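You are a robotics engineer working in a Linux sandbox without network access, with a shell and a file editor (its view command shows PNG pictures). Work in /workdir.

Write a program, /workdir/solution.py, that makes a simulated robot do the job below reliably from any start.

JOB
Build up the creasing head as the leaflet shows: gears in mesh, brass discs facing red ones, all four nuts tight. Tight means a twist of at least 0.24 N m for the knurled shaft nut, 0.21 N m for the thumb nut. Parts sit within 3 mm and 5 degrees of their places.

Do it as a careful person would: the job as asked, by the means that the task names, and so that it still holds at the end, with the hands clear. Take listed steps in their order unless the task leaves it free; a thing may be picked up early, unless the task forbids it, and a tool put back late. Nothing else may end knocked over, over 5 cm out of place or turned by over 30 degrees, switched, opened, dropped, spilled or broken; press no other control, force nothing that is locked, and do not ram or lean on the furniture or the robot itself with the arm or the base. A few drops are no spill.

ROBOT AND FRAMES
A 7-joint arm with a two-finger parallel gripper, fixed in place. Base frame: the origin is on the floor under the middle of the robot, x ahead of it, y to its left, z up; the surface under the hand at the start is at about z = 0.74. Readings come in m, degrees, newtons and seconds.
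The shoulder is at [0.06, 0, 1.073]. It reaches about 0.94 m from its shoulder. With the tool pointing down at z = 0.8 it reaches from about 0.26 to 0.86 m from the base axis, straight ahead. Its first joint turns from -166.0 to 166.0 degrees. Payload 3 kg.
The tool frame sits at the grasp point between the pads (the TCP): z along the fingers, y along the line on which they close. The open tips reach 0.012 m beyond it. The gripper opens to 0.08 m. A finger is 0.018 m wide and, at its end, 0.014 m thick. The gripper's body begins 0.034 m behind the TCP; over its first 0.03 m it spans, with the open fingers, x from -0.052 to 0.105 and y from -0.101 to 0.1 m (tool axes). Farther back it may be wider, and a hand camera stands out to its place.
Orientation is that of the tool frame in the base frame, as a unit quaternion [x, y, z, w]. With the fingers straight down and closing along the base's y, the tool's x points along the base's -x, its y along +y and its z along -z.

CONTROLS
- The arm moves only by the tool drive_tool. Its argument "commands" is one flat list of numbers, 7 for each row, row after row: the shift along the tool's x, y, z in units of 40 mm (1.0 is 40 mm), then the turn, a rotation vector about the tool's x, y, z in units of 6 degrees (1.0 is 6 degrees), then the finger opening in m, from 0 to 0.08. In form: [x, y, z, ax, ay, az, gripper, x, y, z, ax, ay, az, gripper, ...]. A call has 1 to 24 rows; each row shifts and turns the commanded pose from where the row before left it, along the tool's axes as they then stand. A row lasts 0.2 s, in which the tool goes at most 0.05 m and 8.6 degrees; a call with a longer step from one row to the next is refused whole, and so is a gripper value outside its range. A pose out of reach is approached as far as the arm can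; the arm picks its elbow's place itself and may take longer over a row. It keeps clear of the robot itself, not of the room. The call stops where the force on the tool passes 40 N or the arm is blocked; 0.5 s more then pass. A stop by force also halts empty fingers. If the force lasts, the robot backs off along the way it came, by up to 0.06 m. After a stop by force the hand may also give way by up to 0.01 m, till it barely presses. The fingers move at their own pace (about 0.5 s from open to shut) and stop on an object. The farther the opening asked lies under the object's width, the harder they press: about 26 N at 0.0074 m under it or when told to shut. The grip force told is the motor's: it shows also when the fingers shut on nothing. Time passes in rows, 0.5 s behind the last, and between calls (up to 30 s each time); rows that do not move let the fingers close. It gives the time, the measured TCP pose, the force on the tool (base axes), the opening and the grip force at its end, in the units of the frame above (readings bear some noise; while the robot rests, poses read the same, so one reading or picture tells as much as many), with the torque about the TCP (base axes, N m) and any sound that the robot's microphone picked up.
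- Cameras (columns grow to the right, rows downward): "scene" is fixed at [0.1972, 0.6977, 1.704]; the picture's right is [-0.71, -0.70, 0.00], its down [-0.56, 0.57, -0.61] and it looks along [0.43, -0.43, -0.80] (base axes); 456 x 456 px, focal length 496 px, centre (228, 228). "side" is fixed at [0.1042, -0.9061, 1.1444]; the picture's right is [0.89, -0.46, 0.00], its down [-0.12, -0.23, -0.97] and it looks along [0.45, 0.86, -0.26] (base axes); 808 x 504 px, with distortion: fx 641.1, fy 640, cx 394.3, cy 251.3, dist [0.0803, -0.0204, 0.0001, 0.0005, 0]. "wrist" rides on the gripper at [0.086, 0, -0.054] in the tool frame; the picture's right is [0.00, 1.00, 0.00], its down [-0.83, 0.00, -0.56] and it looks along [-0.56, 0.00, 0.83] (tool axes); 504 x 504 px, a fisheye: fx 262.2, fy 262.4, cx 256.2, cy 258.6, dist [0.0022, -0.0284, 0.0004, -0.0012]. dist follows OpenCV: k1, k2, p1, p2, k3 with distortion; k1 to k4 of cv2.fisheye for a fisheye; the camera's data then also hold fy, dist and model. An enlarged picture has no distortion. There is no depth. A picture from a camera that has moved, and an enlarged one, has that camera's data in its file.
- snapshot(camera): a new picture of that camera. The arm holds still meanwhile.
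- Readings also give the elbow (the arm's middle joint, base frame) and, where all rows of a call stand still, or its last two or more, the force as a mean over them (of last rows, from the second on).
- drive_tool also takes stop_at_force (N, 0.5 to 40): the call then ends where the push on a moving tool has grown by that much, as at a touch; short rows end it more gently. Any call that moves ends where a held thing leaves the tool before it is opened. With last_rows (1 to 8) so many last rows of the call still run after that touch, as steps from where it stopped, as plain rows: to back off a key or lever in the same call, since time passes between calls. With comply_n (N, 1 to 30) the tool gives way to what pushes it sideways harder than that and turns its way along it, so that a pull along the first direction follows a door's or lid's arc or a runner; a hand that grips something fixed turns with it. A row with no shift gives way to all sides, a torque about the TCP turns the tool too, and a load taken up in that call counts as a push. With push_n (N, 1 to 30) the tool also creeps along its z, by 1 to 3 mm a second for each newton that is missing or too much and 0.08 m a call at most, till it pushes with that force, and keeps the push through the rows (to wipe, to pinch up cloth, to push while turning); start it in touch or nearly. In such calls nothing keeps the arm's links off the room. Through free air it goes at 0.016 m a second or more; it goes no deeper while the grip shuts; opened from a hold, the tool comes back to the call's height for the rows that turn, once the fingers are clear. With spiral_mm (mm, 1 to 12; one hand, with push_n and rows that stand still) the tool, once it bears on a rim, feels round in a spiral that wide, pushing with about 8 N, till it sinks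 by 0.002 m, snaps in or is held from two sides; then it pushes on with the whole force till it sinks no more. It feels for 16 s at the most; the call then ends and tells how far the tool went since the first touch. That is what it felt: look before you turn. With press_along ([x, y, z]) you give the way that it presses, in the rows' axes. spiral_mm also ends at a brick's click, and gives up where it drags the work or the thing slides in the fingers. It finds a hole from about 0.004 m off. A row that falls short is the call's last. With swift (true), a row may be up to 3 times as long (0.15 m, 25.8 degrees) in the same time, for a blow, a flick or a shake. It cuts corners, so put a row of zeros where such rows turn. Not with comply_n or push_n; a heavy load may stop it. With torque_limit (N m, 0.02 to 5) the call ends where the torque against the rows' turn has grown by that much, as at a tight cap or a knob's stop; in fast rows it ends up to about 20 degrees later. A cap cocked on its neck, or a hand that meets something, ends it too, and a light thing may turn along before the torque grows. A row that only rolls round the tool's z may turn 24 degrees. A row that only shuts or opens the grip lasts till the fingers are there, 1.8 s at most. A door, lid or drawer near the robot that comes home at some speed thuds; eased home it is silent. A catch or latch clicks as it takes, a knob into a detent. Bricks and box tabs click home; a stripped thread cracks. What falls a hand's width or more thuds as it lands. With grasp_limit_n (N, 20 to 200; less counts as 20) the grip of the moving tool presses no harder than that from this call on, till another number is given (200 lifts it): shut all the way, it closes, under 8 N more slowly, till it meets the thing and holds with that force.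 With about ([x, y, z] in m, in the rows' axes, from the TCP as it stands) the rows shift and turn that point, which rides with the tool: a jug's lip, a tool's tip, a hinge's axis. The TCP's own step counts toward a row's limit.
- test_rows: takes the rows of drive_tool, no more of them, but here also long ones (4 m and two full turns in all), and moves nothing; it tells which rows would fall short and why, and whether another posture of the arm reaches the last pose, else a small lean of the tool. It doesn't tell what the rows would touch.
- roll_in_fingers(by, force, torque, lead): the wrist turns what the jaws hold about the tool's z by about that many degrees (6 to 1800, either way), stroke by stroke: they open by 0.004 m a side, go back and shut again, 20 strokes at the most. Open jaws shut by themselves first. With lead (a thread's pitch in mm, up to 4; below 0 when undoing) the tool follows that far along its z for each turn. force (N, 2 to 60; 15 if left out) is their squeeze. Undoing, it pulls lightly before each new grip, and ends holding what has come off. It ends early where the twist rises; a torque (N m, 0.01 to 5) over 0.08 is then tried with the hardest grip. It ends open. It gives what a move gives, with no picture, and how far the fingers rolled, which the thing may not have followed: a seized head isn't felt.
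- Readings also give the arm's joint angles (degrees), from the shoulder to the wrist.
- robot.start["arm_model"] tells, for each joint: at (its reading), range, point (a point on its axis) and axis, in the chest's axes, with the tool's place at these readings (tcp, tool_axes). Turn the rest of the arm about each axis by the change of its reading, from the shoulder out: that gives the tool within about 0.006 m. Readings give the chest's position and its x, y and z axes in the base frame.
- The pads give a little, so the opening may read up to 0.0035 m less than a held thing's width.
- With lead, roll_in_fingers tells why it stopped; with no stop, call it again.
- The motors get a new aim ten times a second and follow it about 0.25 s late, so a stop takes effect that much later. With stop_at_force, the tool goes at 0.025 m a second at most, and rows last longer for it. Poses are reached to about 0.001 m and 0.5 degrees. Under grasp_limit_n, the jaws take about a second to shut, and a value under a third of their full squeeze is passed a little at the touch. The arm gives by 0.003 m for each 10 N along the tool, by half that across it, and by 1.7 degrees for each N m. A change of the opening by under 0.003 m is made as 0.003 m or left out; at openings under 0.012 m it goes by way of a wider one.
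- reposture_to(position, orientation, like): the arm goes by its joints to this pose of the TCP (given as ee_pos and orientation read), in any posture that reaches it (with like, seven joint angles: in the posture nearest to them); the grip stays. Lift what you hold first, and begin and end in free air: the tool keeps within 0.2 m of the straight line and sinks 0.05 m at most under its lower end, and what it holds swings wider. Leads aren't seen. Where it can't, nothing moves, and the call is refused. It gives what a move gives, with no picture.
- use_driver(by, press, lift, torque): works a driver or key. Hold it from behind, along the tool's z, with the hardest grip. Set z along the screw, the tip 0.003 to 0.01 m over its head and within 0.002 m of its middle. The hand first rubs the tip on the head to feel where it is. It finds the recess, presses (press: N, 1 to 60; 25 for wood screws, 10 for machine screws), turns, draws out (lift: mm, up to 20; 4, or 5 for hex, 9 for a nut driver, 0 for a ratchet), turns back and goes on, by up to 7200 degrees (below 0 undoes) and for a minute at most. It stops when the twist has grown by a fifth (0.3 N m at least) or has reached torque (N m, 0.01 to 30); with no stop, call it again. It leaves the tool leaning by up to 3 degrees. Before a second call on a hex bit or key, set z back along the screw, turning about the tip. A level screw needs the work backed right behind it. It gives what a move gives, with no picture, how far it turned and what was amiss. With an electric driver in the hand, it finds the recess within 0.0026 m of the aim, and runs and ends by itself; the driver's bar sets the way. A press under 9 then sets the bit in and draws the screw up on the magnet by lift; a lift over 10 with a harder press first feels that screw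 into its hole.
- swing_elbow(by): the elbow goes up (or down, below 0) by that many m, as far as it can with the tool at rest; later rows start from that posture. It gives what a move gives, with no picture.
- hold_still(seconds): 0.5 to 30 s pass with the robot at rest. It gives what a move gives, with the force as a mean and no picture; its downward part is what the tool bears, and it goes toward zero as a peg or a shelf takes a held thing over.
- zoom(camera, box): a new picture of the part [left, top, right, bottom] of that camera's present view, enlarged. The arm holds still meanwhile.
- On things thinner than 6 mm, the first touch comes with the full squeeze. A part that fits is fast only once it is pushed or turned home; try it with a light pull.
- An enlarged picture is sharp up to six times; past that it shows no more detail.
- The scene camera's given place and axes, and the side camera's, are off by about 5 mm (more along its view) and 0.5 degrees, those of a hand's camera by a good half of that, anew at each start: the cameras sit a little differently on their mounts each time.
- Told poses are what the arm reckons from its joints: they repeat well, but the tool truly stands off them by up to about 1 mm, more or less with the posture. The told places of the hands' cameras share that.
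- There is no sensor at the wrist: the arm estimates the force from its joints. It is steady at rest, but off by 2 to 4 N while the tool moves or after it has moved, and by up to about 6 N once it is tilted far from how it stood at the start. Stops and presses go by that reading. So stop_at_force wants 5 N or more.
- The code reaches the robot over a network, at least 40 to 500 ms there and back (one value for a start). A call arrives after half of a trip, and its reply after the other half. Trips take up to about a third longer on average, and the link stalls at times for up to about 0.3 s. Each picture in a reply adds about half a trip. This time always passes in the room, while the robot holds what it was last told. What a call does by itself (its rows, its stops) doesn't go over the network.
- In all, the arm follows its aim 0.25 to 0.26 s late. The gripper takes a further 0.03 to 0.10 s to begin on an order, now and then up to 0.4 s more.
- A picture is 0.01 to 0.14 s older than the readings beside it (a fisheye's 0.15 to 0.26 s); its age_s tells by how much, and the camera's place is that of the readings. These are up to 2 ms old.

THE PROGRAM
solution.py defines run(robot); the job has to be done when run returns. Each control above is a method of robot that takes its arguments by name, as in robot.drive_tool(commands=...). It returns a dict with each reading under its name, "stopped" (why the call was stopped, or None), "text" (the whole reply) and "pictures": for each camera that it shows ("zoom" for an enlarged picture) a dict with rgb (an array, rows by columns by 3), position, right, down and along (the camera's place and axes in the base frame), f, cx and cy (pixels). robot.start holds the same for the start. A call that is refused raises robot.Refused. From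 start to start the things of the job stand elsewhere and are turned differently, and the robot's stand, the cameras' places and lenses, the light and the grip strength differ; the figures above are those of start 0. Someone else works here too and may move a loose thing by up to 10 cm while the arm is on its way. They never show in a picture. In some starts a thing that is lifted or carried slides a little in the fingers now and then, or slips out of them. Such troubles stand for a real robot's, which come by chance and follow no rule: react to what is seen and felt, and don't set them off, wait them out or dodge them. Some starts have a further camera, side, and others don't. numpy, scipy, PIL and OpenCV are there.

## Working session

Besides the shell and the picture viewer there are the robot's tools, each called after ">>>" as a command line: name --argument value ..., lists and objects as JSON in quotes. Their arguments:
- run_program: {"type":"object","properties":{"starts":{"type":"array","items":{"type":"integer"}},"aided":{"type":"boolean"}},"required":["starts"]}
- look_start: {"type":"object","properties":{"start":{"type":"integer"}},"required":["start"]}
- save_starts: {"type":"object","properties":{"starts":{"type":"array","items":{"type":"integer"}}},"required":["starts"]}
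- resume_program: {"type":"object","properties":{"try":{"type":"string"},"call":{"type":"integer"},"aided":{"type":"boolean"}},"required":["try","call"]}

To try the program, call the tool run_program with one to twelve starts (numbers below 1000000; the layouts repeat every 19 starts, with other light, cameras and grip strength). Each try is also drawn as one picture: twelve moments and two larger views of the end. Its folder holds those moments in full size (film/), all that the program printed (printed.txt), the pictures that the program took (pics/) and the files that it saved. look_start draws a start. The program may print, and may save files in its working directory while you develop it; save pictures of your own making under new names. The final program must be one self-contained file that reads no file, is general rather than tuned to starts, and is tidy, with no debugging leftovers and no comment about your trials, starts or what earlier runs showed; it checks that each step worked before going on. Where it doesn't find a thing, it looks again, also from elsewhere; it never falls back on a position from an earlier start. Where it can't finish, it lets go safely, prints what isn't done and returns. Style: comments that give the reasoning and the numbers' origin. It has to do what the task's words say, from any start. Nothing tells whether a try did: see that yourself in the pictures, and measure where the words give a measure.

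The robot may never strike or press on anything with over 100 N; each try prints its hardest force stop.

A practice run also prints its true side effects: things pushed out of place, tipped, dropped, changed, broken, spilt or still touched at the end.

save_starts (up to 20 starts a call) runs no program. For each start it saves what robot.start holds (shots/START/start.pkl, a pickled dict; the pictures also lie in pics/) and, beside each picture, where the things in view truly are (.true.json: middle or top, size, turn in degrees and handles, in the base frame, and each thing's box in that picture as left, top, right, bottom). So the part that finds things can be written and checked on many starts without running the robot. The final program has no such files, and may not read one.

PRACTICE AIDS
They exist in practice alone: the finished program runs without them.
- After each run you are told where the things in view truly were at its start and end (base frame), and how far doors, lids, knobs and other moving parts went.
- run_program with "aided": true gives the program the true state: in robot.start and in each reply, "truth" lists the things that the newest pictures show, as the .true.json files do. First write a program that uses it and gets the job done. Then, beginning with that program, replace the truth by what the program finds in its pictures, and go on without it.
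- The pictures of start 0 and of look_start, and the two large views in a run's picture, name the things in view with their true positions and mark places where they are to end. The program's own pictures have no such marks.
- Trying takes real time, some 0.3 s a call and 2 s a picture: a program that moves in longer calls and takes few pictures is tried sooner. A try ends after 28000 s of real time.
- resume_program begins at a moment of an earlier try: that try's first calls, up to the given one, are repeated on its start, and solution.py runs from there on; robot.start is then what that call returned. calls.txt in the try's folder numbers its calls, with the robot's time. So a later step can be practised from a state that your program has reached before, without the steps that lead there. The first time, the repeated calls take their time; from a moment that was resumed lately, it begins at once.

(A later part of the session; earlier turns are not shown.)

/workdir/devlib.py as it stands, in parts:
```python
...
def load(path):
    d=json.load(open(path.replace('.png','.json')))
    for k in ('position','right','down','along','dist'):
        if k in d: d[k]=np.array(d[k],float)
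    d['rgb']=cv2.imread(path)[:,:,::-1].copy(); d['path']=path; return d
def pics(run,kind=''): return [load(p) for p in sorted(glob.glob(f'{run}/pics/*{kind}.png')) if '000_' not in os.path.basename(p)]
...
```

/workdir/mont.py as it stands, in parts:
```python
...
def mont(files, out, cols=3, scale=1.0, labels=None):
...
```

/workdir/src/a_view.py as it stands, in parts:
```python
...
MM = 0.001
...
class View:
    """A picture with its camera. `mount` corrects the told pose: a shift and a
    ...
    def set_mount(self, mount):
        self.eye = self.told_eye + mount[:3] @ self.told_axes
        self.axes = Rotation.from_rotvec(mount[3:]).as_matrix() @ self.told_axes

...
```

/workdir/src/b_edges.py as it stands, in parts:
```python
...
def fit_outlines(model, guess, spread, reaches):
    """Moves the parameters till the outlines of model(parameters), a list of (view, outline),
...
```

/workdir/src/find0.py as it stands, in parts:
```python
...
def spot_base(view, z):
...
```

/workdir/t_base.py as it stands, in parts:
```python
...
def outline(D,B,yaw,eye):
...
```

```bash
cd /workdir && ls && wc -l src/* *.py && cat src/a_view.py src/b_edges.py
```

```text
devlib.py
lib0.py
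mont.py
pics
runs
shots
solution.py
src
start0
surv
t_base.py
t_fing.py
t_x.py
tools.py
v
   81 src/a_view.py
   36 src/arm0.py
  101 src/b_edges.py
   28 src/dev.py
   29 src/find0.py
   15 devlib.py
   43 lib0.py
   13 mont.py
  186 solution.py
   39 t_base.py
   26 t_fing.py
   14 t_x.py
   36 tools.py
  647 total
import time

import cv2
import numpy as np
from scipy.ndimage import gaussian_filter1d
from scipy.spatial.transform import Rotation

MM = 0.001
UP = np.array([0.0, 0.0, 1.0])


def unit(v):
    return v / np.maximum(np.linalg.norm(v, axis=-1, keepdims=True), 1e-12)


def turn(axis, degrees):
    return Rotation.from_euler(axis, degrees, degrees=True).as_matrix()


def wrap(degrees, period=360.0):
    return (degrees + period / 2) % period - period / 2


class View:
    """A picture with its camera. `mount` corrects the told pose: a shift and a
    rotation vector, both in the camera's own axes."""

    def __init__(self, picture, mount=None):
        self.picture = picture
        self.rgb = np.asarray(picture["rgb"], np.float32)
        self.focal = np.array([picture["f"], picture.get("fy", picture["f"])], float)
        # Pixel k spans k..k+1 in the told figures, but OpenCV puts its middle at k.
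        self.centre = np.array([picture["cx"], picture["cy"]], float) - 0.5
        self.model = picture.get("model")
        self.dist = np.asarray(picture.get("dist", np.zeros(5)), float)
        told = np.array([picture["right"], picture["down"], picture["along"]], float)
        self.told_axes = Rotation.from_matrix(told).as_matrix()
        self.told_eye = np.array(picture["position"], float)
        self.set_mount(np.zeros(6) if mount is None else mount)

    def set_mount(self, mount):
        self.eye = self.told_eye + mount[:3] @ self.told_axes
        self.axes = Rotation.from_rotvec(mount[3:]).as_matrix() @ self.told_axes

    def project(self, points):
        """Pixels of points in the base frame; far outside for what the lens can't see."""
        q = (np.asarray(points, float) - self.eye) @ self.axes.T
        k = self.dist
        if self.model == "fisheye":
            off = np.maximum(np.hypot(q[..., 0], q[..., 1]), 1e-9)
            angle = np.arctan2(off, q[..., 2])
            a2 = angle ** 2
            gain = angle * (1 + a2 * (k[0] + a2 * (k[1] + a2 * (k[2] + a2 * k[3])))) / off
            seen = angle < 1.08
        else:
            gain = 1 / np.maximum(q[..., 2], 1e-6)
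            r2 = np.minimum((q[..., 0] ** 2 + q[..., 1] ** 2) * gain ** 2, 9.0)
            seen = r2 < (2.0 if self.model else 9.0)
            gain = gain * (1 + r2 * (k[0] + r2 * k[1]))
        return np.where(seen[..., None], q[..., :2] * gain[..., None] * self.focal + self.centre, -1e4)

    def holds(self, pixels, margin=1.0):
        size = np.array(self.rgb.shape[1::-1]) - 1
        return np.all((pixels >= margin) & (pixels <= size - margin), axis=-1)

    def sample(self, pixels):
        grid = np.asarray(pixels, np.float32)
        grid = grid[None] if grid.ndim == 2 else grid
        colours = cv2.remap(self.rgb, grid, None, cv2.INTER_LINEAR, borderMode=cv2.BORDER_REPLICATE)
        return colours.reshape(np.shape(pixels)[:-1] + (3,))

    def colours(self, points):
        """The colours at points in the base frame, and which of them are in the picture."""
        pixels = self.project(points)
        return self.sample(pixels), self.holds(pixels)


def tint(rgb):
    """Log red/green, log blue/green and log brightness: light and colour cast only shift these."""
    log = np.log(np.maximum(rgb, 0) + 6.0)
    return np.stack([log[..., 0] - log[..., 1], log[..., 2] - log[..., 1], log.mean(-1)], -1)


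# ---------------------------------------------------------------- fitting outlines
# An outline is a list of (points, tangents, outward, key): sample points on an edge, the
# edge's direction, the way out of the body, and the RGB direction in which the colour
# should change on the way out (None: any change counts).

BRIGHTER = np.ones(3) / np.sqrt(3)
LESS_RED = np.array([-0.9, 0.3, 0.3])


def segment(start, end, outward, key=None, count=8):
    start, end = np.asarray(start, float), np.asarray(end, float)
    points = start + np.linspace(0.12, 0.88, count)[:, None] * (end - start)
    return points, np.tile(unit(end - start), (count, 1)), np.tile(outward, (count, 1)), key


def arc(middle, radius, angles, key=None, axes=np.eye(3)):
    """Part of a circle round the z of `axes`; a negative radius is the rim of a hole."""
    cos, sin = np.cos(angles)[:, None], np.sin(angles)[:, None]
    radial = cos * axes[:, 0] + sin * axes[:, 1]
    return middle + abs(radius) * radial, cos * axes[:, 1] - sin * axes[:, 0], np.sign(radius) * radial, key


def flanks(foot, radius, low, high, eye, key=None, count=12):
    """The two lines where an upright cylinder ends as seen from `eye`."""
    towards = (eye - foot) * [1, 1, 0]
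    sine = min(radius / np.linalg.norm(towards), 0.95)
    towards = unit(towards)
    lines = []
    for side in (-1, 1):
        out = sine * towards + side * np.sqrt(1 - sine ** 2) * np.cross(UP, towards)
        lines.append(segment(foot + radius * out + low * UP, foot + radius * out + high * UP, out, key, count))
    return lines


def in_picture(view, outline):
    """Each sample's pixel, the outward normal there, and its colour key."""
    points, tangents, outward = (np.concatenate([edge[k] for edge in outline]) for k in range(3))
    keys = np.concatenate([np.broadcast_to(np.zeros(3) if edge[3] is None else edge[3], edge[0].shape)
                           for edge in outline])
    pixels = view.project(points)
    along = unit(view.project(points + 1e-4 * tangents) - pixels)
    normals = np.stack([along[:, 1], -along[:, 0]], 1)
    normals *= np.sign(np.sum(normals * (view.project(points + 1e-4 * outward) - pixels), 1))[:, None]
    return pixels, normals, keys


def edge_profiles(view, pixels, normals, keys, reach):
    """How sharply the colour changes at each offset (px) along each normal."""
    offsets = np.arange(-np.ceil(reach) - 1, np.ceil(reach) + 1.25, 0.5)
    line = pixels[:, None] + offsets[:, None] * normals[:, None]
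    across = np.stack([-normals[:, 1], normals[:, 0]], 1)[:, None]
    rgb = sum(view.sample(line + shift * across) for shift in (-1, 0, 1)) / 3
    slope = gaussian_filter1d(rgb, 2.0, axis=1, order=1, mode="nearest")
    keyed = np.einsum("nok,nk->no", slope, keys)
    return offsets, np.where(keys.any(1)[:, None], np.maximum(keyed, 0), np.linalg.norm(slope, axis=2))


def find_edges(view, outline, reach):
    """The pixels of the picture's edges nearest the outline, their normals and weights."""
    pixels, normals, keys = in_picture(view, outline)
    offsets, strength = edge_profiles(view, pixels, normals, keys, reach)
    inner = strength[:, 1:-1]
    peaks = (inner > strength[:, :-2]) & (inner >= strength[:, 2:])
    best = np.argmax(inner * peaks * np.exp(-(offsets[1:-1] / reach) ** 2), 1)
    row = np.arange(len(best))
    left, top, right = (strength[row, best + k] for k in range(3))
    offset = offsets[best + 1] + 0.25 * (left - right) / np.minimum(left - 2 * top + right, -1e-6)
    # The grain makes slopes of about 0.5 grey levels a step; from 3 on an edge counts fully.
    weight = np.clip((top - 0.5) / 2.5, 0, 1) * peaks[row, best] * view.holds(pixels, 3)
    return pixels + np.clip(offset, -reach, reach)[:, None] * normals, normals, weight


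def fit_outlines(model, guess, spread, reaches):
    """Moves the parameters till the outlines of model(parameters), a list of (view, outline),
    lie on the pictures' edges. `spread` is how far each may be expected off its guess.
    Gives the parameters and, for each view, which samples found their edge."""
    guess, spread = np.asarray(guess, float), np.asarray(spread, float)
    scaled = np.zeros(len(guess))

    def misses(values):
        return np.concatenate([
            np.sum((view.project(np.concatenate([edge[0] for edge in outline])) - target) * normals, 1)
            for (view, outline), (target, normals, _) in zip(model(guess + spread * values), found)])

    for reach in reaches:
        found = [find_edges(view, outline, reach) for view, outline in model(guess + spread * scaled)]
        trust = np.concatenate([weight for _, _, weight in found])
        miss = misses(scaled)
        slopes = np.stack([(misses(scaled + 1e-3 * row) - miss) / 1e-3 for row in np.eye(len(guess))], 1)
        slopes[trust == 0] = 0
        step = np.zeros(len(guess))
        for _ in range(8):
            # Edges of other things are outliers: their weight falls off with the miss.
            weight = trust / (1 + ((miss + slopes @ step) / (0.3 * reach)) ** 2) ** 2
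            normal = (slopes.T * weight) @ slopes + np.eye(len(guess))
            step = np.linalg.solve(normal, -(slopes.T * weight) @ miss - scaled)
        scaled += step
    hits = (np.abs(misses(scaled)) < 0.6 * reaches[-1]) & (trust > 0.2)
    return guess + spread * scaled, np.split(hits, np.cumsum([len(f[2]) for f in found])[:-1])
```

```bash
cd /workdir && cat src/find0.py src/arm0.py src/dev.py devlib.py t_base.py
```

```text
def floor_grid(x, y, z):
    gx, gy = np.meshgrid(x, y, indexing="ij")
    return np.stack([gx, gy, np.full_like(gx, z)], -1)

def blobs(mask, grid, least, most):
    count, _, stats, middles = cv2.connectedComponentsWithStats(mask.astype(np.uint8))
    step = grid[1, 0, 0] - grid[0, 0, 0]
    return [grid[0, 0] + np.array([m[1], m[0], 0]) * step for s, m in zip(stats[1:], middles[1:]) if least <= s[4] * step ** 2 <= most]

def spot_base(view, z):
    grid = floor_grid(np.arange(-0.3, 1.1, 0.002), np.arange(-1.0, 1.0, 0.002), z)
    rgb, seen = view.colours(grid)
    t = tint(rgb)
    reds = blobs(seen & (t[..., 0] > 0.5), grid, 1e-4, 9e-4)
    yellows = blobs(seen & (t[..., 1] < -0.55) & (t[..., 0] > 0.1) & (t[..., 0] < 0.5), grid, 1e-4, 9e-4)
    plate = floor_grid(np.linspace(-0.025, 0.04, 8), np.linspace(-0.1, 0.1, 25), 0).reshape(-1, 3)
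    best = (0.35, None)
    for red in reds:
        for yellow in yellows:
            span = yellow - red
            if 0.04 < np.linalg.norm(span) < 0.06:
                yaw = np.degrees(np.arctan2(-span[0], span[1]))
                middle = (red + yellow) / 2 + turn("z", yaw) @ [0.04, 0, 0]
                rgb, seen = view.colours(middle + plate @ turn("z", yaw).T)
                t = tint(rgb)
                share = np.mean(seen & (t[:, 0] < -0.12) & (t[:, 1] < -0.05))
                if share > best[0]:
                    best = (share, (middle, yaw))
    return best
def facing(yaw, tilt=0.0):
    return turn("z", yaw) @ np.diag([-1.0, 1.0, -1.0]) @ turn("y", tilt)

class Arm:
    def __init__(self, robot):
        self.robot = robot; self.state = robot.start; self.opening = 0.08
        self.aim = (self.place, self.axes)
        self.wrist = robot.start['pictures']['wrist']
        v = View(self.wrist)
        self.cam_place = self.axes.T @ (v.eye - self.place); self.cam_axes = v.axes @ self.axes
    @property
    def place(self): return np.array(self.state["ee_pos"], float)
    @property
    def axes(self): return Rotation.from_quat(self.state["orientation"]).as_matrix()
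    def move(self, place, axes=None, opening=None, step=0.048, **options):
        if opening is not None: self.opening = opening
        p0, R0 = self.aim
        place = np.array(place, float)
        axes = R0 if axes is None else axes
        spin = Rotation.from_matrix(R0.T @ axes).as_rotvec(degrees=True)
        n = int(max(1, np.ceil(np.linalg.norm(place - p0) / step), np.ceil(np.linalg.norm(spin) / 8.4)))
        rows = []
        for i in range(n):
            Ri = R0 @ Rotation.from_rotvec(spin * i / n, degrees=True).as_matrix()
            rows.append([*(Ri.T @ (place - p0) / n / 0.04), *(spin / n / 6), self.opening])
        for i in range(0, n, 24):
            self.state = self.robot.drive_tool(commands=[float(v) for r in rows[i:i + 24] for v in r], **options)
            if self.state['stopped']: break
        self.aim = (self.place, self.axes) if self.state['stopped'] else (place, axes)
    def snap(self):
        return self.robot.snapshot(camera='wrist')['pictures']['wrist']
    def zoom(self, points, pad=4):
        R = self.axes; ax = self.cam_axes @ R.T
        v = View(dict(self.wrist, position=self.place + R @ self.cam_place, right=ax[0], down=ax[1], along=ax[2]))
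        u = v.project(np.array(points)); lo = np.clip(u.min(0) - pad, 0, 500); hi = np.clip(u.max(0) + pad, 4, 504)
        return self.robot.zoom(camera='wrist', box=[int(x) for x in (*lo, *hi)])['pictures']['zoom']

class Trace:
    def __init__(s, robot):
        s._r = robot; s.start = robot.start; s.Refused = robot.Refused; s.n = 0; s.log = []; s.f = open('trace.txt', 'w'); s.t0=time.time()
        s.last = robot.start
    def __getattr__(s, name):
        def call(**kw):
            import pickle
            try:
                r = getattr(s._r, name)(**kw)
            except s.Refused as e:
                s.f.write(f'REFUSED {name} {e}\n'); s.f.flush(); raise
            s.n += 1
            if 'ee_pos' in r: s.last = r
            rec = {k: v for k, v in r.items() if k not in ('pictures',)}
            s.log.append((s.n, name, kw, rec, {k: s.last[k] for k in ('ee_pos', 'orientation', 'joint angles', 'gripper_width')}))
            a = {k: (v if k != 'commands' else len(v)//7) for k, v in kw.items()}
            line = f'{s.n} [{time.time()-s.t0:.0f}] {name} {a}'
            if 'ee_pos' in r:
                line += ' ' + ' '.join(f'{r[k]}' for k in ('clock', 'ee_pos', 'orientation', 'contact_force', 'torque', 'gripper_width', 'grip_force', 'joint angles', 'stopped'))
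                line += ' ' + str({k: v for k, v in r.items() if k not in ('clock', 'ee_pos', 'orientation', 'contact_force', 'torque', 'gripper_width', 'grip_force', 'joint angles', 'stopped', 'text', 'pictures', 'truth', 'elbow', 'chest position', 'chest axes', "joints allow a turn about the tool's z of")})
            elif name == 'test_rows': line += ' ' + r['text']
            s.f.write(line + '\n'); s.f.flush()
            return r
        return call
    def save(s):
        import pickle
        pickle.dump(s.log, open('trace.pkl', 'wb'))
import glob,json,pickle,os
import numpy as np, cv2
np.set_printoptions(precision=4,suppress=True,linewidth=220)
def load(path):
    d=json.load(open(path.replace('.png','.json')))
    for k in ('position','right','down','along','dist'):
        if k in d: d[k]=np.array(d[k],float)
    d['rgb']=cv2.imread(path)[:,:,::-1].copy(); d['path']=path; return d
def pics(run,kind=''): return [load(p) for p in sorted(glob.glob(f'{run}/pics/*{kind}.png')) if '000_' not in os.path.basename(p)]
def draw(view,outline,hits=None,s=2,box=None):
    im=cv2.resize(np.ascontiguousarray(view.rgb[:,:,::-1]).astype(np.uint8),None,fx=s,fy=s,interpolation=cv2.INTER_CUBIC)
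    u=view.project(np.concatenate([e[0] for e in outline]))
    for k,p in enumerate(u):
        if abs(p).max()<3000: cv2.circle(im,tuple(int(round(x)) for x in ((p+.5)*s-.5)*16),16,(0,255,0) if hits is None or hits[k] else (255,0,255),-1,cv2.LINE_AA,4)
    return im if box is None else im[box[1]*s:box[3]*s,box[0]*s:box[2]*s]
from devlib import *; from mont import mont
for f in ('a_view','b_edges','find0'): exec(open(f'src/{f}.py').read())
import sys
names='lx0 lx1 ly0 ly1 post rpost zsh shaft rshaft rwash zwash ztip rtip zstud rstud px py pz'.split()
D0=np.array([-46,-33.8,6.9,43.1,92,8.8,144,25,8,14,3,159,3.5,171,2.8,50,115,-2.5])*MM
def outline(D,B,yaw,eye):
    lx0,lx1,ly0,ly1,post,rpost,zsh,shaft,rshaft,rwash,zwash,ztip,rtip,zstud,rstud,px,py,pz=D
    R=turn('z',yaw); W=lambda *p:B+R@np.array(p); o=[]
    for s in (-1,1):
        o+=[segment(W(lx0,s*ly0,0),W(lx0,s*ly1,0),-R[:,0],LESS_RED,12),segment(W(lx1,s*ly0,0),W(lx1,s*ly1,0),R[:,0],LESS_RED,12),
            segment(W(lx0,s*ly0,0),W(lx1,s*ly0,0),-s*R[:,1],LESS_RED,6),segment(W(lx0,s*ly1,0),W(lx1,s*ly1,0),s*R[:,1],LESS_RED,6)]
        o+=flanks(W(0,s*post,0),rpost,0.01,zsh,eye,BRIGHTER,16)+flanks(W(0,s*shaft,0),rshaft,0.0,0.115,eye,None,10)
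        a=np.linspace(0,2*np.pi,20,endpoint=False)
        o+=[arc(W(0,s*shaft,zwash),rwash,a,-BRIGHTER),arc(W(0,s*shaft,ztip),rtip,a),arc(W(0,s*post,zstud),rstud,a),arc(W(0,s*post,zsh),rpost,a)]
        o+=[segment(W(s*px,-py,pz),W(s*px,py,pz),s*R[:,0],-LESS_RED,20),segment(W(-px,s*py,pz),W(px,s*py,pz),s*R[:,1],-LESS_RED,10)]
    return o
if __name__=='__main__':
  for n in map(int,sys.argv[1:]):
    P=pics(f'surv/{n}'); V=[View(p) for p in P]
    _,(B,yaw)=spot_base(V[4],0.755)
    def m1(q):
        for v in V: v.set_mount(q[:6])
        return [(v,outline(D0,q[6:9],q[9],v.eye)) for v in V]
    q,h=fit_outlines(m1,[0]*6+[*B,yaw],[.003]*3+[.005]*3+[.005,.005,.002,1],[10,8,6,4,3,2,2])
    print(n,'mount',q[:3]*1000,np.degrees(q[3:6]),'B',q[6:],np.array([x.mean() for x in h]).round(2))
    def m2(r):
        for k,v in enumerate(V): v.set_mount(q[:6]+r[18+6*k:24+6*k])
        return [(v,outline(r[:18],q[6:9],q[9],v.eye)) for v in V]
    sp=np.array([.002]*18+[.0004,.0004,.0004,.001,.001,.001]*len(V))
    r,h=fit_outlines(m2,list(D0)+[0]*6*len(V),sp,[4,3,2,2,1.5])
    print('  ',' '.join(f'{a}={b*1000:.1f}' for a,b in zip(names,r)))
    mont([draw(v,o,hh) for (v,o),hh in zip(m2(r),h)],'v/a.png',3,0.66)
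    def m3(r):
        for k,v in enumerate(V): v.set_mount(q[:6]+r[6*k:6+6*k])
        return [(v,outline(D0,q[6:9],q[9],v.eye)) for v in V]
    if n in (0,4):
      for v in V:
        v.set_mount(q[:6]); r,h=fit_outlines(lambda b:[(v,outline(D0,b[:3],b[3],v.eye))],q[6:],[.002]*3+[.5],[3,2,1.5])
        print('      ',(r[:3]-q[6:9])*1000,r[3]-q[9])
```

View /workdir/start0/pics/000_scene.png

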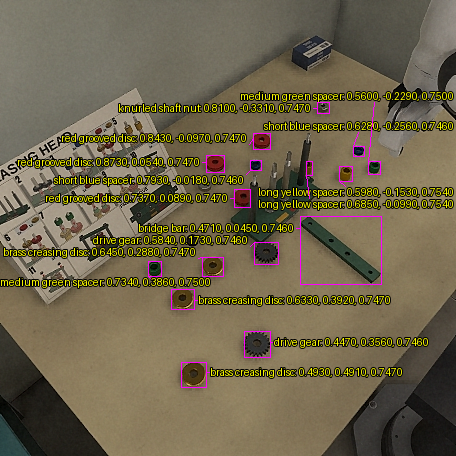

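```bash
cd /workdir && ls shots/0 shots/0/pics surv/0/pics && python3 -c "
import json,glob
for f in glob.glob('shots/0/pics/*scene*.true.json'):
    d=json.load(open(f)); print(json.dumps(d)[:1500])
" && sed -n '/^def run/,$p' solution.py && cat mont.py && python3 mont.py v/a.png 3 1 surv/0/pics/00[1-3]_wrist.png
```

```text
shots/0:
pics
start.pkl

shots/0/pics:
000_scene.json
000_scene.png
000_scene.true.json
000_side.json
000_side.png
000_side.true.json
000_wrist.json
000_wrist.png
000_wrist.true.json

surv/0/pics:
000_scene.json
000_scene.png
000_side.json
000_side.png
000_wrist.json
000_wrist.png
002_wrist.json
002_wrist.png
005_wrist.json
005_wrist.png
007_wrist.json
007_wrist.png
010_wrist.json
010_wrist.png
012_wrist.json
012_wrist.png
013_zoom.json
013_zoom.png
016_wrist.json
016_wrist.png
018_wrist.json
018_wrist.png
019_zoom.json
019_zoom.png
{"time_s": 0.0, "things": [{"name": "drive gear", "centre": [0.447, 0.356, 0.746], "size": [0.055, 0.055, 0.012], "yaw": 47.0, "tilt": 0, "foot_top_z": [0.74, 0.752], "box": [244, 331, 270, 357]}, {"name": "short blue spacer", "centre": [0.628, -0.256, 0.746], "size": [0.028, 0.028, 0.012], "yaw": -30.0, "tilt": 0, "foot_top_z": [0.74, 0.752], "box": [353, 146, 364, 156]}, {"name": "brass creasing disc", "centre": [0.493, 0.491, 0.747], "size": [0.049, 0.049, 0.014], "yaw": -161.0, "tilt": 0, "foot_top_z": [0.74, 0.754], "box": [181, 362, 206, 387]}, {"name": "long yellow spacer", "centre": [0.598, -0.153, 0.754], "size": [0.028, 0.028, 0.028], "yaw": -48.0, "tilt": 0, "foot_top_z": [0.74, 0.768], "box": [339, 166, 352, 181]}, {"name": "brass creasing disc", "centre": [0.633, 0.392, 0.747], "size": [0.049, 0.049, 0.014], "yaw": -79.0, "tilt": 0, "foot_top_z": [0.74, 0.754], "box": [171, 289, 194, 309]}, {"name": "medium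 green spacer", "centre": [0.56, -0.229, 0.75], "size": [0.028, 0.028, 0.02], "yaw": -115.0, "tilt": 0, "foot_top_z": [0.74, 0.76], "box": [368, 161, 380, 174]}, {"name": "brass creasing disc", "centre": [0.645, 0.288, 0.747], "size": [0.049, 0.049, 0.014], "yaw": 107.0, "tilt": 0, "foot_top_z": [0.74, 0.754], "box": [202, 257, 223, 276]}, {"name": "drive gear", "centre": [0.584, 0.173, 0.746], "size": [0.055, 0.055, 0.012], "yaw": 38.0, "tilt": 0, "foot_top_z": [0.74, 0.752], "box": [254, 242, 278, 264]}, {"name": "short blue spacer", "centre": [0.793, -0.018,
def run(robot):
    robot=Trace(robot); a=Arm(robot)
    s,(B,yaw)=max((spot_base(View(p),0.755) for k,p in robot.start['pictures'].items() if k!='side'),key=lambda x:x[0])
    B[2]=0; R=turn('z',yaw); W=lambda x,y,z: B+R@[x,y,z]
    print(B,yaw)
    side=1 if (R.T@(a.place-B))[1]>0 else -1
    for x,y,z in ((-0.14,0.26*side,1.08),(-0.14,0,1.08),(-0.14,-0.26*side,1.08)):
        a.move(W(x,y,z),facing(yaw)); time.sleep(0.3); a.snap()
    for dy in (-85,0,90,180):
        a.move(W(0,0,1.0),facing(yaw+dy)); time.sleep(0.4); a.snap()
        if dy in (0,180): a.zoom([W(0,-0.11,0.755),W(0,0.11,0.755)],10)
    robot.save()
import cv2, numpy as np, sys
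def mont(files, out, cols=3, scale=1.0, labels=None):
    ims=[cv2.imread(f) if isinstance(f,str) else f for f in files]
    ims=[cv2.resize(i,None,fx=scale,fy=scale,interpolation=cv2.INTER_CUBIC if scale>1 else cv2.INTER_AREA) for i in ims]
    h=max(i.shape[0] for i in ims); w=max(i.shape[1] for i in ims)
    rows=(len(ims)+cols-1)//cols
    o=np.zeros((rows*h,cols*w,3),np.uint8)
    for k,i in enumerate(ims):
        r,c=divmod(k,cols); o[r*h:r*h+i.shape[0],c*w:c*w+i.shape[1]]=i
        if labels: cv2.putText(o,str(labels[k]),(c*w+3,r*h+16),0,0.5,(0,255,255),1)
    cv2.imwrite(out,o)
if __name__=='__main__':
    mont(sys.argv[4:],sys.argv[1],int(sys.argv[2]),float(sys.argv[3]),[f.split('/')[-1][:-4] for f in sys.argv[4:]])
```

View /workdir/v/a.png

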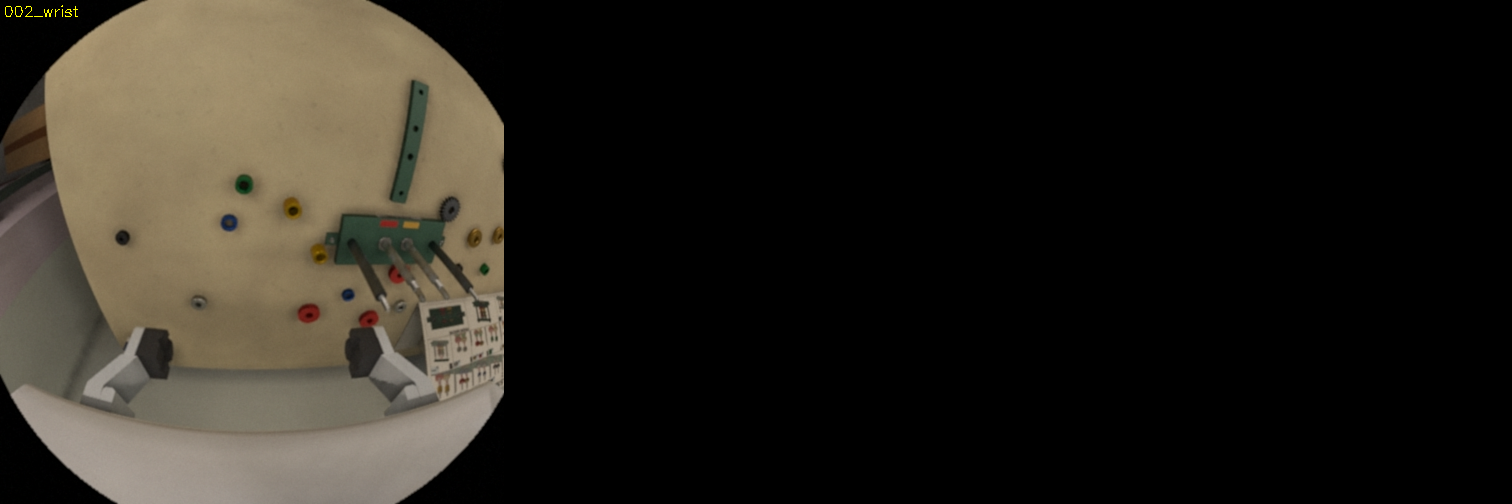

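```bash
cd /workdir && cat > t_cal.py <<'EOF'
# calibrate each survey run, cache mount and base
from t_base import *
D0=np.array([-46.15,-33.85,6.85,43.2,92,8.7,143.5,25,8,14,2.8,158.7,3.5,170.7,2.8,50.1,115.1,-2.8])*MM
out={}
for n in range(19):
    P=pics(f'surv/{n}'); V=[View(p) for p in P]
    _,(B,yaw)=spot_base(V[4],0.755)
    def m1(q):
        for v in V: v.set_mount(q[:6])
        return [(v,outline(D0,q[6:9],q[9],v.eye)) for v in V]
    q,h=fit_outlines(m1,[0]*6+[*B,yaw],[.003]*3+[.005]*3+[.005,.005,.002,1],[10,8,6,4,3,2,2])
    out[n]=q; print(n,q[:3]*1000,np.degrees(q[3:6]),q[6:])
pickle.dump(out,open('cal.pkl','wb'))
EOF
python3 t_cal.py
python3 mont.py v/a.png 5 0.62 $(for n in 0 1 2 3 4 5 6 7 8 9 10 11 12 13 14 15 16 17 18; do echo shots/$n/pics/000_scene.png; done)
```

```text
0 [-1.2753 -2.1103 -5.0367] [-0.3951 -0.0032 -0.2983] [0.6611 0.0495 0.7534 0.0096]
1 [ 0.8477 -1.1121 -0.5425] [ 0.0891 -0.2362 -0.2963] [ 0.7105 -0.0003  0.7549 -0.0381]
2 [-1.0877  1.7849  3.0666] [-0.1197 -0.1805  0.0375] [ 0.66   -0.1991  0.7556  0.1019]
3 [ 0.5063  1.9487 -0.1843] [-0.1167  0.1229 -0.0294] [ 0.6596  0.1495  0.7542 -0.0206]
4 [-2.9671  0.9979  1.1799] [ 0.0857 -0.1364  0.3625] [0.661  0.0504 0.7551 0.0539]
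5 [ 1.23    2.737  -0.1434] [-0.2311 -0.2177 -0.0092] [0.7111 0.0995 0.7538 0.0135]
6 [ 0.2775 -1.3234 -6.6724] [-0.2109  0.0191  0.0205] [0.71   0.0001 0.7531 0.023 ]
7 [ 1.6447 -0.2539  1.1397] [-0.0992 -0.0983 -0.3528] [ 0.6597  0.0501  0.7553 -0.0093]
8 [-3.7795  1.6372  1.8331] [-0.1218  0.0763  0.0055] [ 0.6605  0.1506  0.7561 -0.0685]
9 [2.0269 0.3628 2.958 ] [-0.1262 -0.122   0.0861] [ 0.7104  0.1     0.7559 -0.0141]
10 [1.056  0.4903 0.4776] [-0.1774 -0.0757 -0.2523] [ 0.7095 -0.0996  0.7547 -0.0009]
11 [2.5287 1.3248 1.9215] [-0.3302 -0.0994  0.036 ] [ 0.6604 -0.0505  0.7557 -0.0069]
12 [-1.2176  1.6539 -0.1369] [-0.0217  0.059   0.0657] [0.66   0.1498 0.7543 0.0125]
13 [-2.7695  1.1681  0.8071] [-0.203   0.2862  0.0392] [ 0.6607  0.1491  0.7555 -0.0041]
14 [ 1.2765 -0.5566 -5.448 ] [-0.1928  0.0217  0.1988] [0.6599 0.1507 0.753  0.0311]
15 [0.1578 1.5212 2.7922] [ 0.1242 -0.0603 -0.1656] [0.6593 0.0504 0.7552 0.0055]
16 [-3.9167  1.105   3.5322] [-0.1342 -0.2234  0.3389] [0.659  0.1499 0.756  0.0363]
17 [-0.0258 -3.8711 -1.6767] [-0.4274 -0.3074 -0.1498] [ 0.6604 -0.1513  0.7549 -0.0556]
18 [-0.1246  3.3182 -1.1288] [-0.2748 -0.3531 -0.1718] [  0.4311  -0.5728   0.7532 -45.0904]
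```

View /workdir/v/a.png

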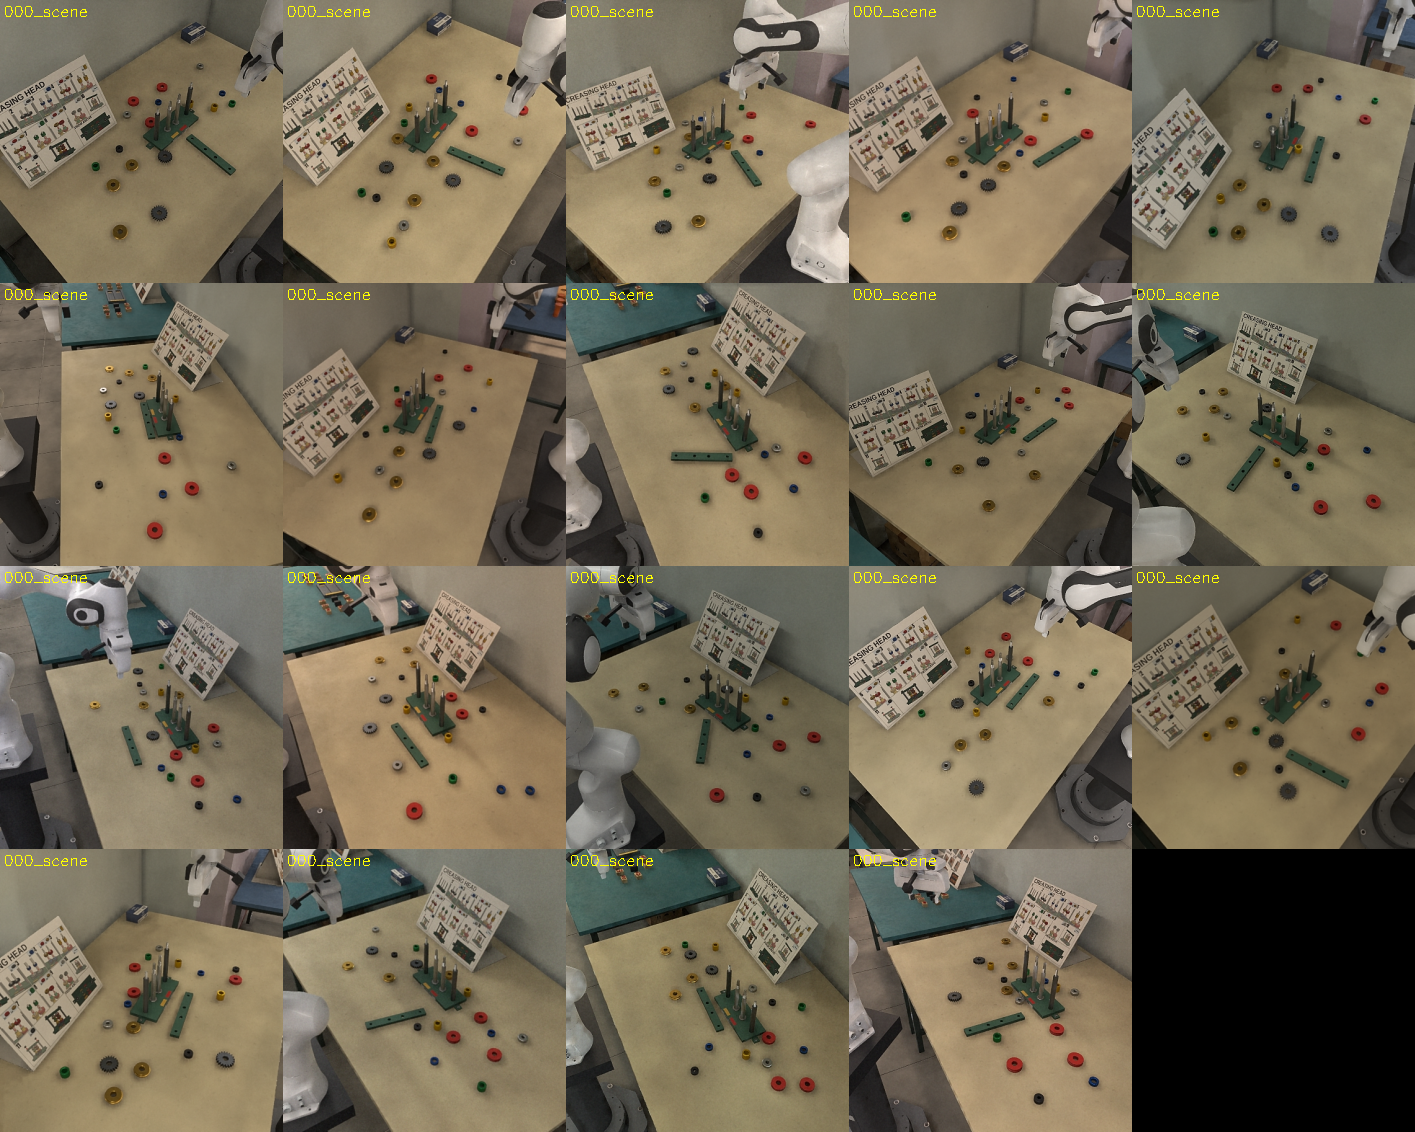

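```bash
cd /workdir && cat tools.py | head -40; ls surv/9/pics surv/12/pics | tr '\n' ' '; python3 - <<'EOF'
from mont import mont
import glob
mont(['surv/12/pics/000_scene.png']+sorted(glob.glob('surv/12/pics/*_wrist.png'))[1:4],'v/a.png',2,1.5)
EOF
```

```text
import json, numpy as np, cv2
def load(path):
    d=json.load(open(path.replace('.png','.json')))
    for k in ('position','right','down','along','dist'):
        if k in d: d[k]=np.array(d[k],float)
    d['rgb']=cv2.imread(path)[:,:,::-1].copy(); return d
def M(c): return np.array([c['right'],c['down'],c['along']])
def ray(c,u):
    u=np.atleast_2d(u).astype(float)
    x=(u[:,0]-c['cx'])/c['f']; y=(u[:,1]-c['cy'])/c.get('fy',c['f'])
    if c.get('model')=='fisheye':
        td=np.hypot(x,y); th=td.copy(); k=c['dist']
        for _ in range(20): th=td/(1+k[0]*th**2+k[1]*th**4+k[2]*th**6+k[3]*th**8)
        v=np.c_[np.sin(th)*x/td,np.sin(th)*y/td,np.cos(th)]
    else: v=np.c_[x,y,np.ones_like(x)]
    v=v@M(c); return v/np.linalg.norm(v,axis=1)[:,None]
def onz(c,u,z):
    v=ray(c,u); return c['position']+v*((z-c['position'][2])/v[:,2])[:,None]
def grid(path,out,box=None,s=2,step=20):
    im=cv2.imread(path) if isinstance(path,str) else path
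    if box is None: box=(0,0,im.shape[1],im.shape[0])
    im=cv2.resize(im[box[1]:box[3],box[0]:box[2]],None,fx=s,fy=s,interpolation=cv2.INTER_CUBIC)
    for x in range(-(-box[0]//step)*step,box[2],step):
        X=int((x-box[0])*s); cv2.line(im,(X,0),(X,8),(0,255,255),1); cv2.putText(im,str(x),(X-8,20),0,0.33,(0,255,255),1)
        for y in range(-(-box[1]//step)*step,box[3],step): cv2.circle(im,(X,int((y-box[1])*s)),1,(0,255,255),-1)
    for y in range(-(-box[1]//step)*step,box[3],step):
        Y=int((y-box[1])*s); cv2.putText(im,str(y),(2,Y+3),0,0.33,(0,255,255),1)
    cv2.imwrite(out,im)
def tri(*obs):
    A=np.zeros((3,3)); b=np.zeros(3)
    for c,u in obs:
        v=ray(c,u)[0]; P=np.eye(3)-np.outer(v,v); A+=P; b+=P@c['position']
    X=np.linalg.solve(A,b)
    return X,[np.linalg.norm(np.cross(ray(c,u)[0],X-c['position'])) for c,u in obs]
def atxy(c,u,xy):
    v=ray(c,u)[0]; t=np.dot(np.array(xy)-c['position'][:2],v[:2])/np.dot(v[:2],v[:2]); return c['position']+t*v,t
surv/12/pics: 000_scene.json 000_scene.png 000_side.json 000_side.png 000_wrist.json 000_wrist.png 002_wrist.json 002_wrist.png 004_wrist.json 004_wrist.png 007_wrist.json 007_wrist.png 010_wrist.json 010_wrist.png 012_wrist.json 012_wrist.png 013_zoom.json 013_zoom.png 016_wrist.json 016_wrist.png 019_wrist.json 019_wrist.png 020_zoom.json 020_zoom.png  surv/9/pics: 000_scene.json 000_scene.png 000_side.json 000_side.png 000_wrist.json 000_wrist.png 002_wrist.json 002_wrist.png 004_wrist.json 004_wrist.png 007_wrist.json 007_wrist.png 009_wrist.json 009_wrist.png 012_wrist.json 012_wrist.png 013_zoom.json 013_zoom.png 015_wrist.json 015_wrist.png 018_wrist.json 018_wrist.png 019_zoom.json 019_zoom.png 
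```

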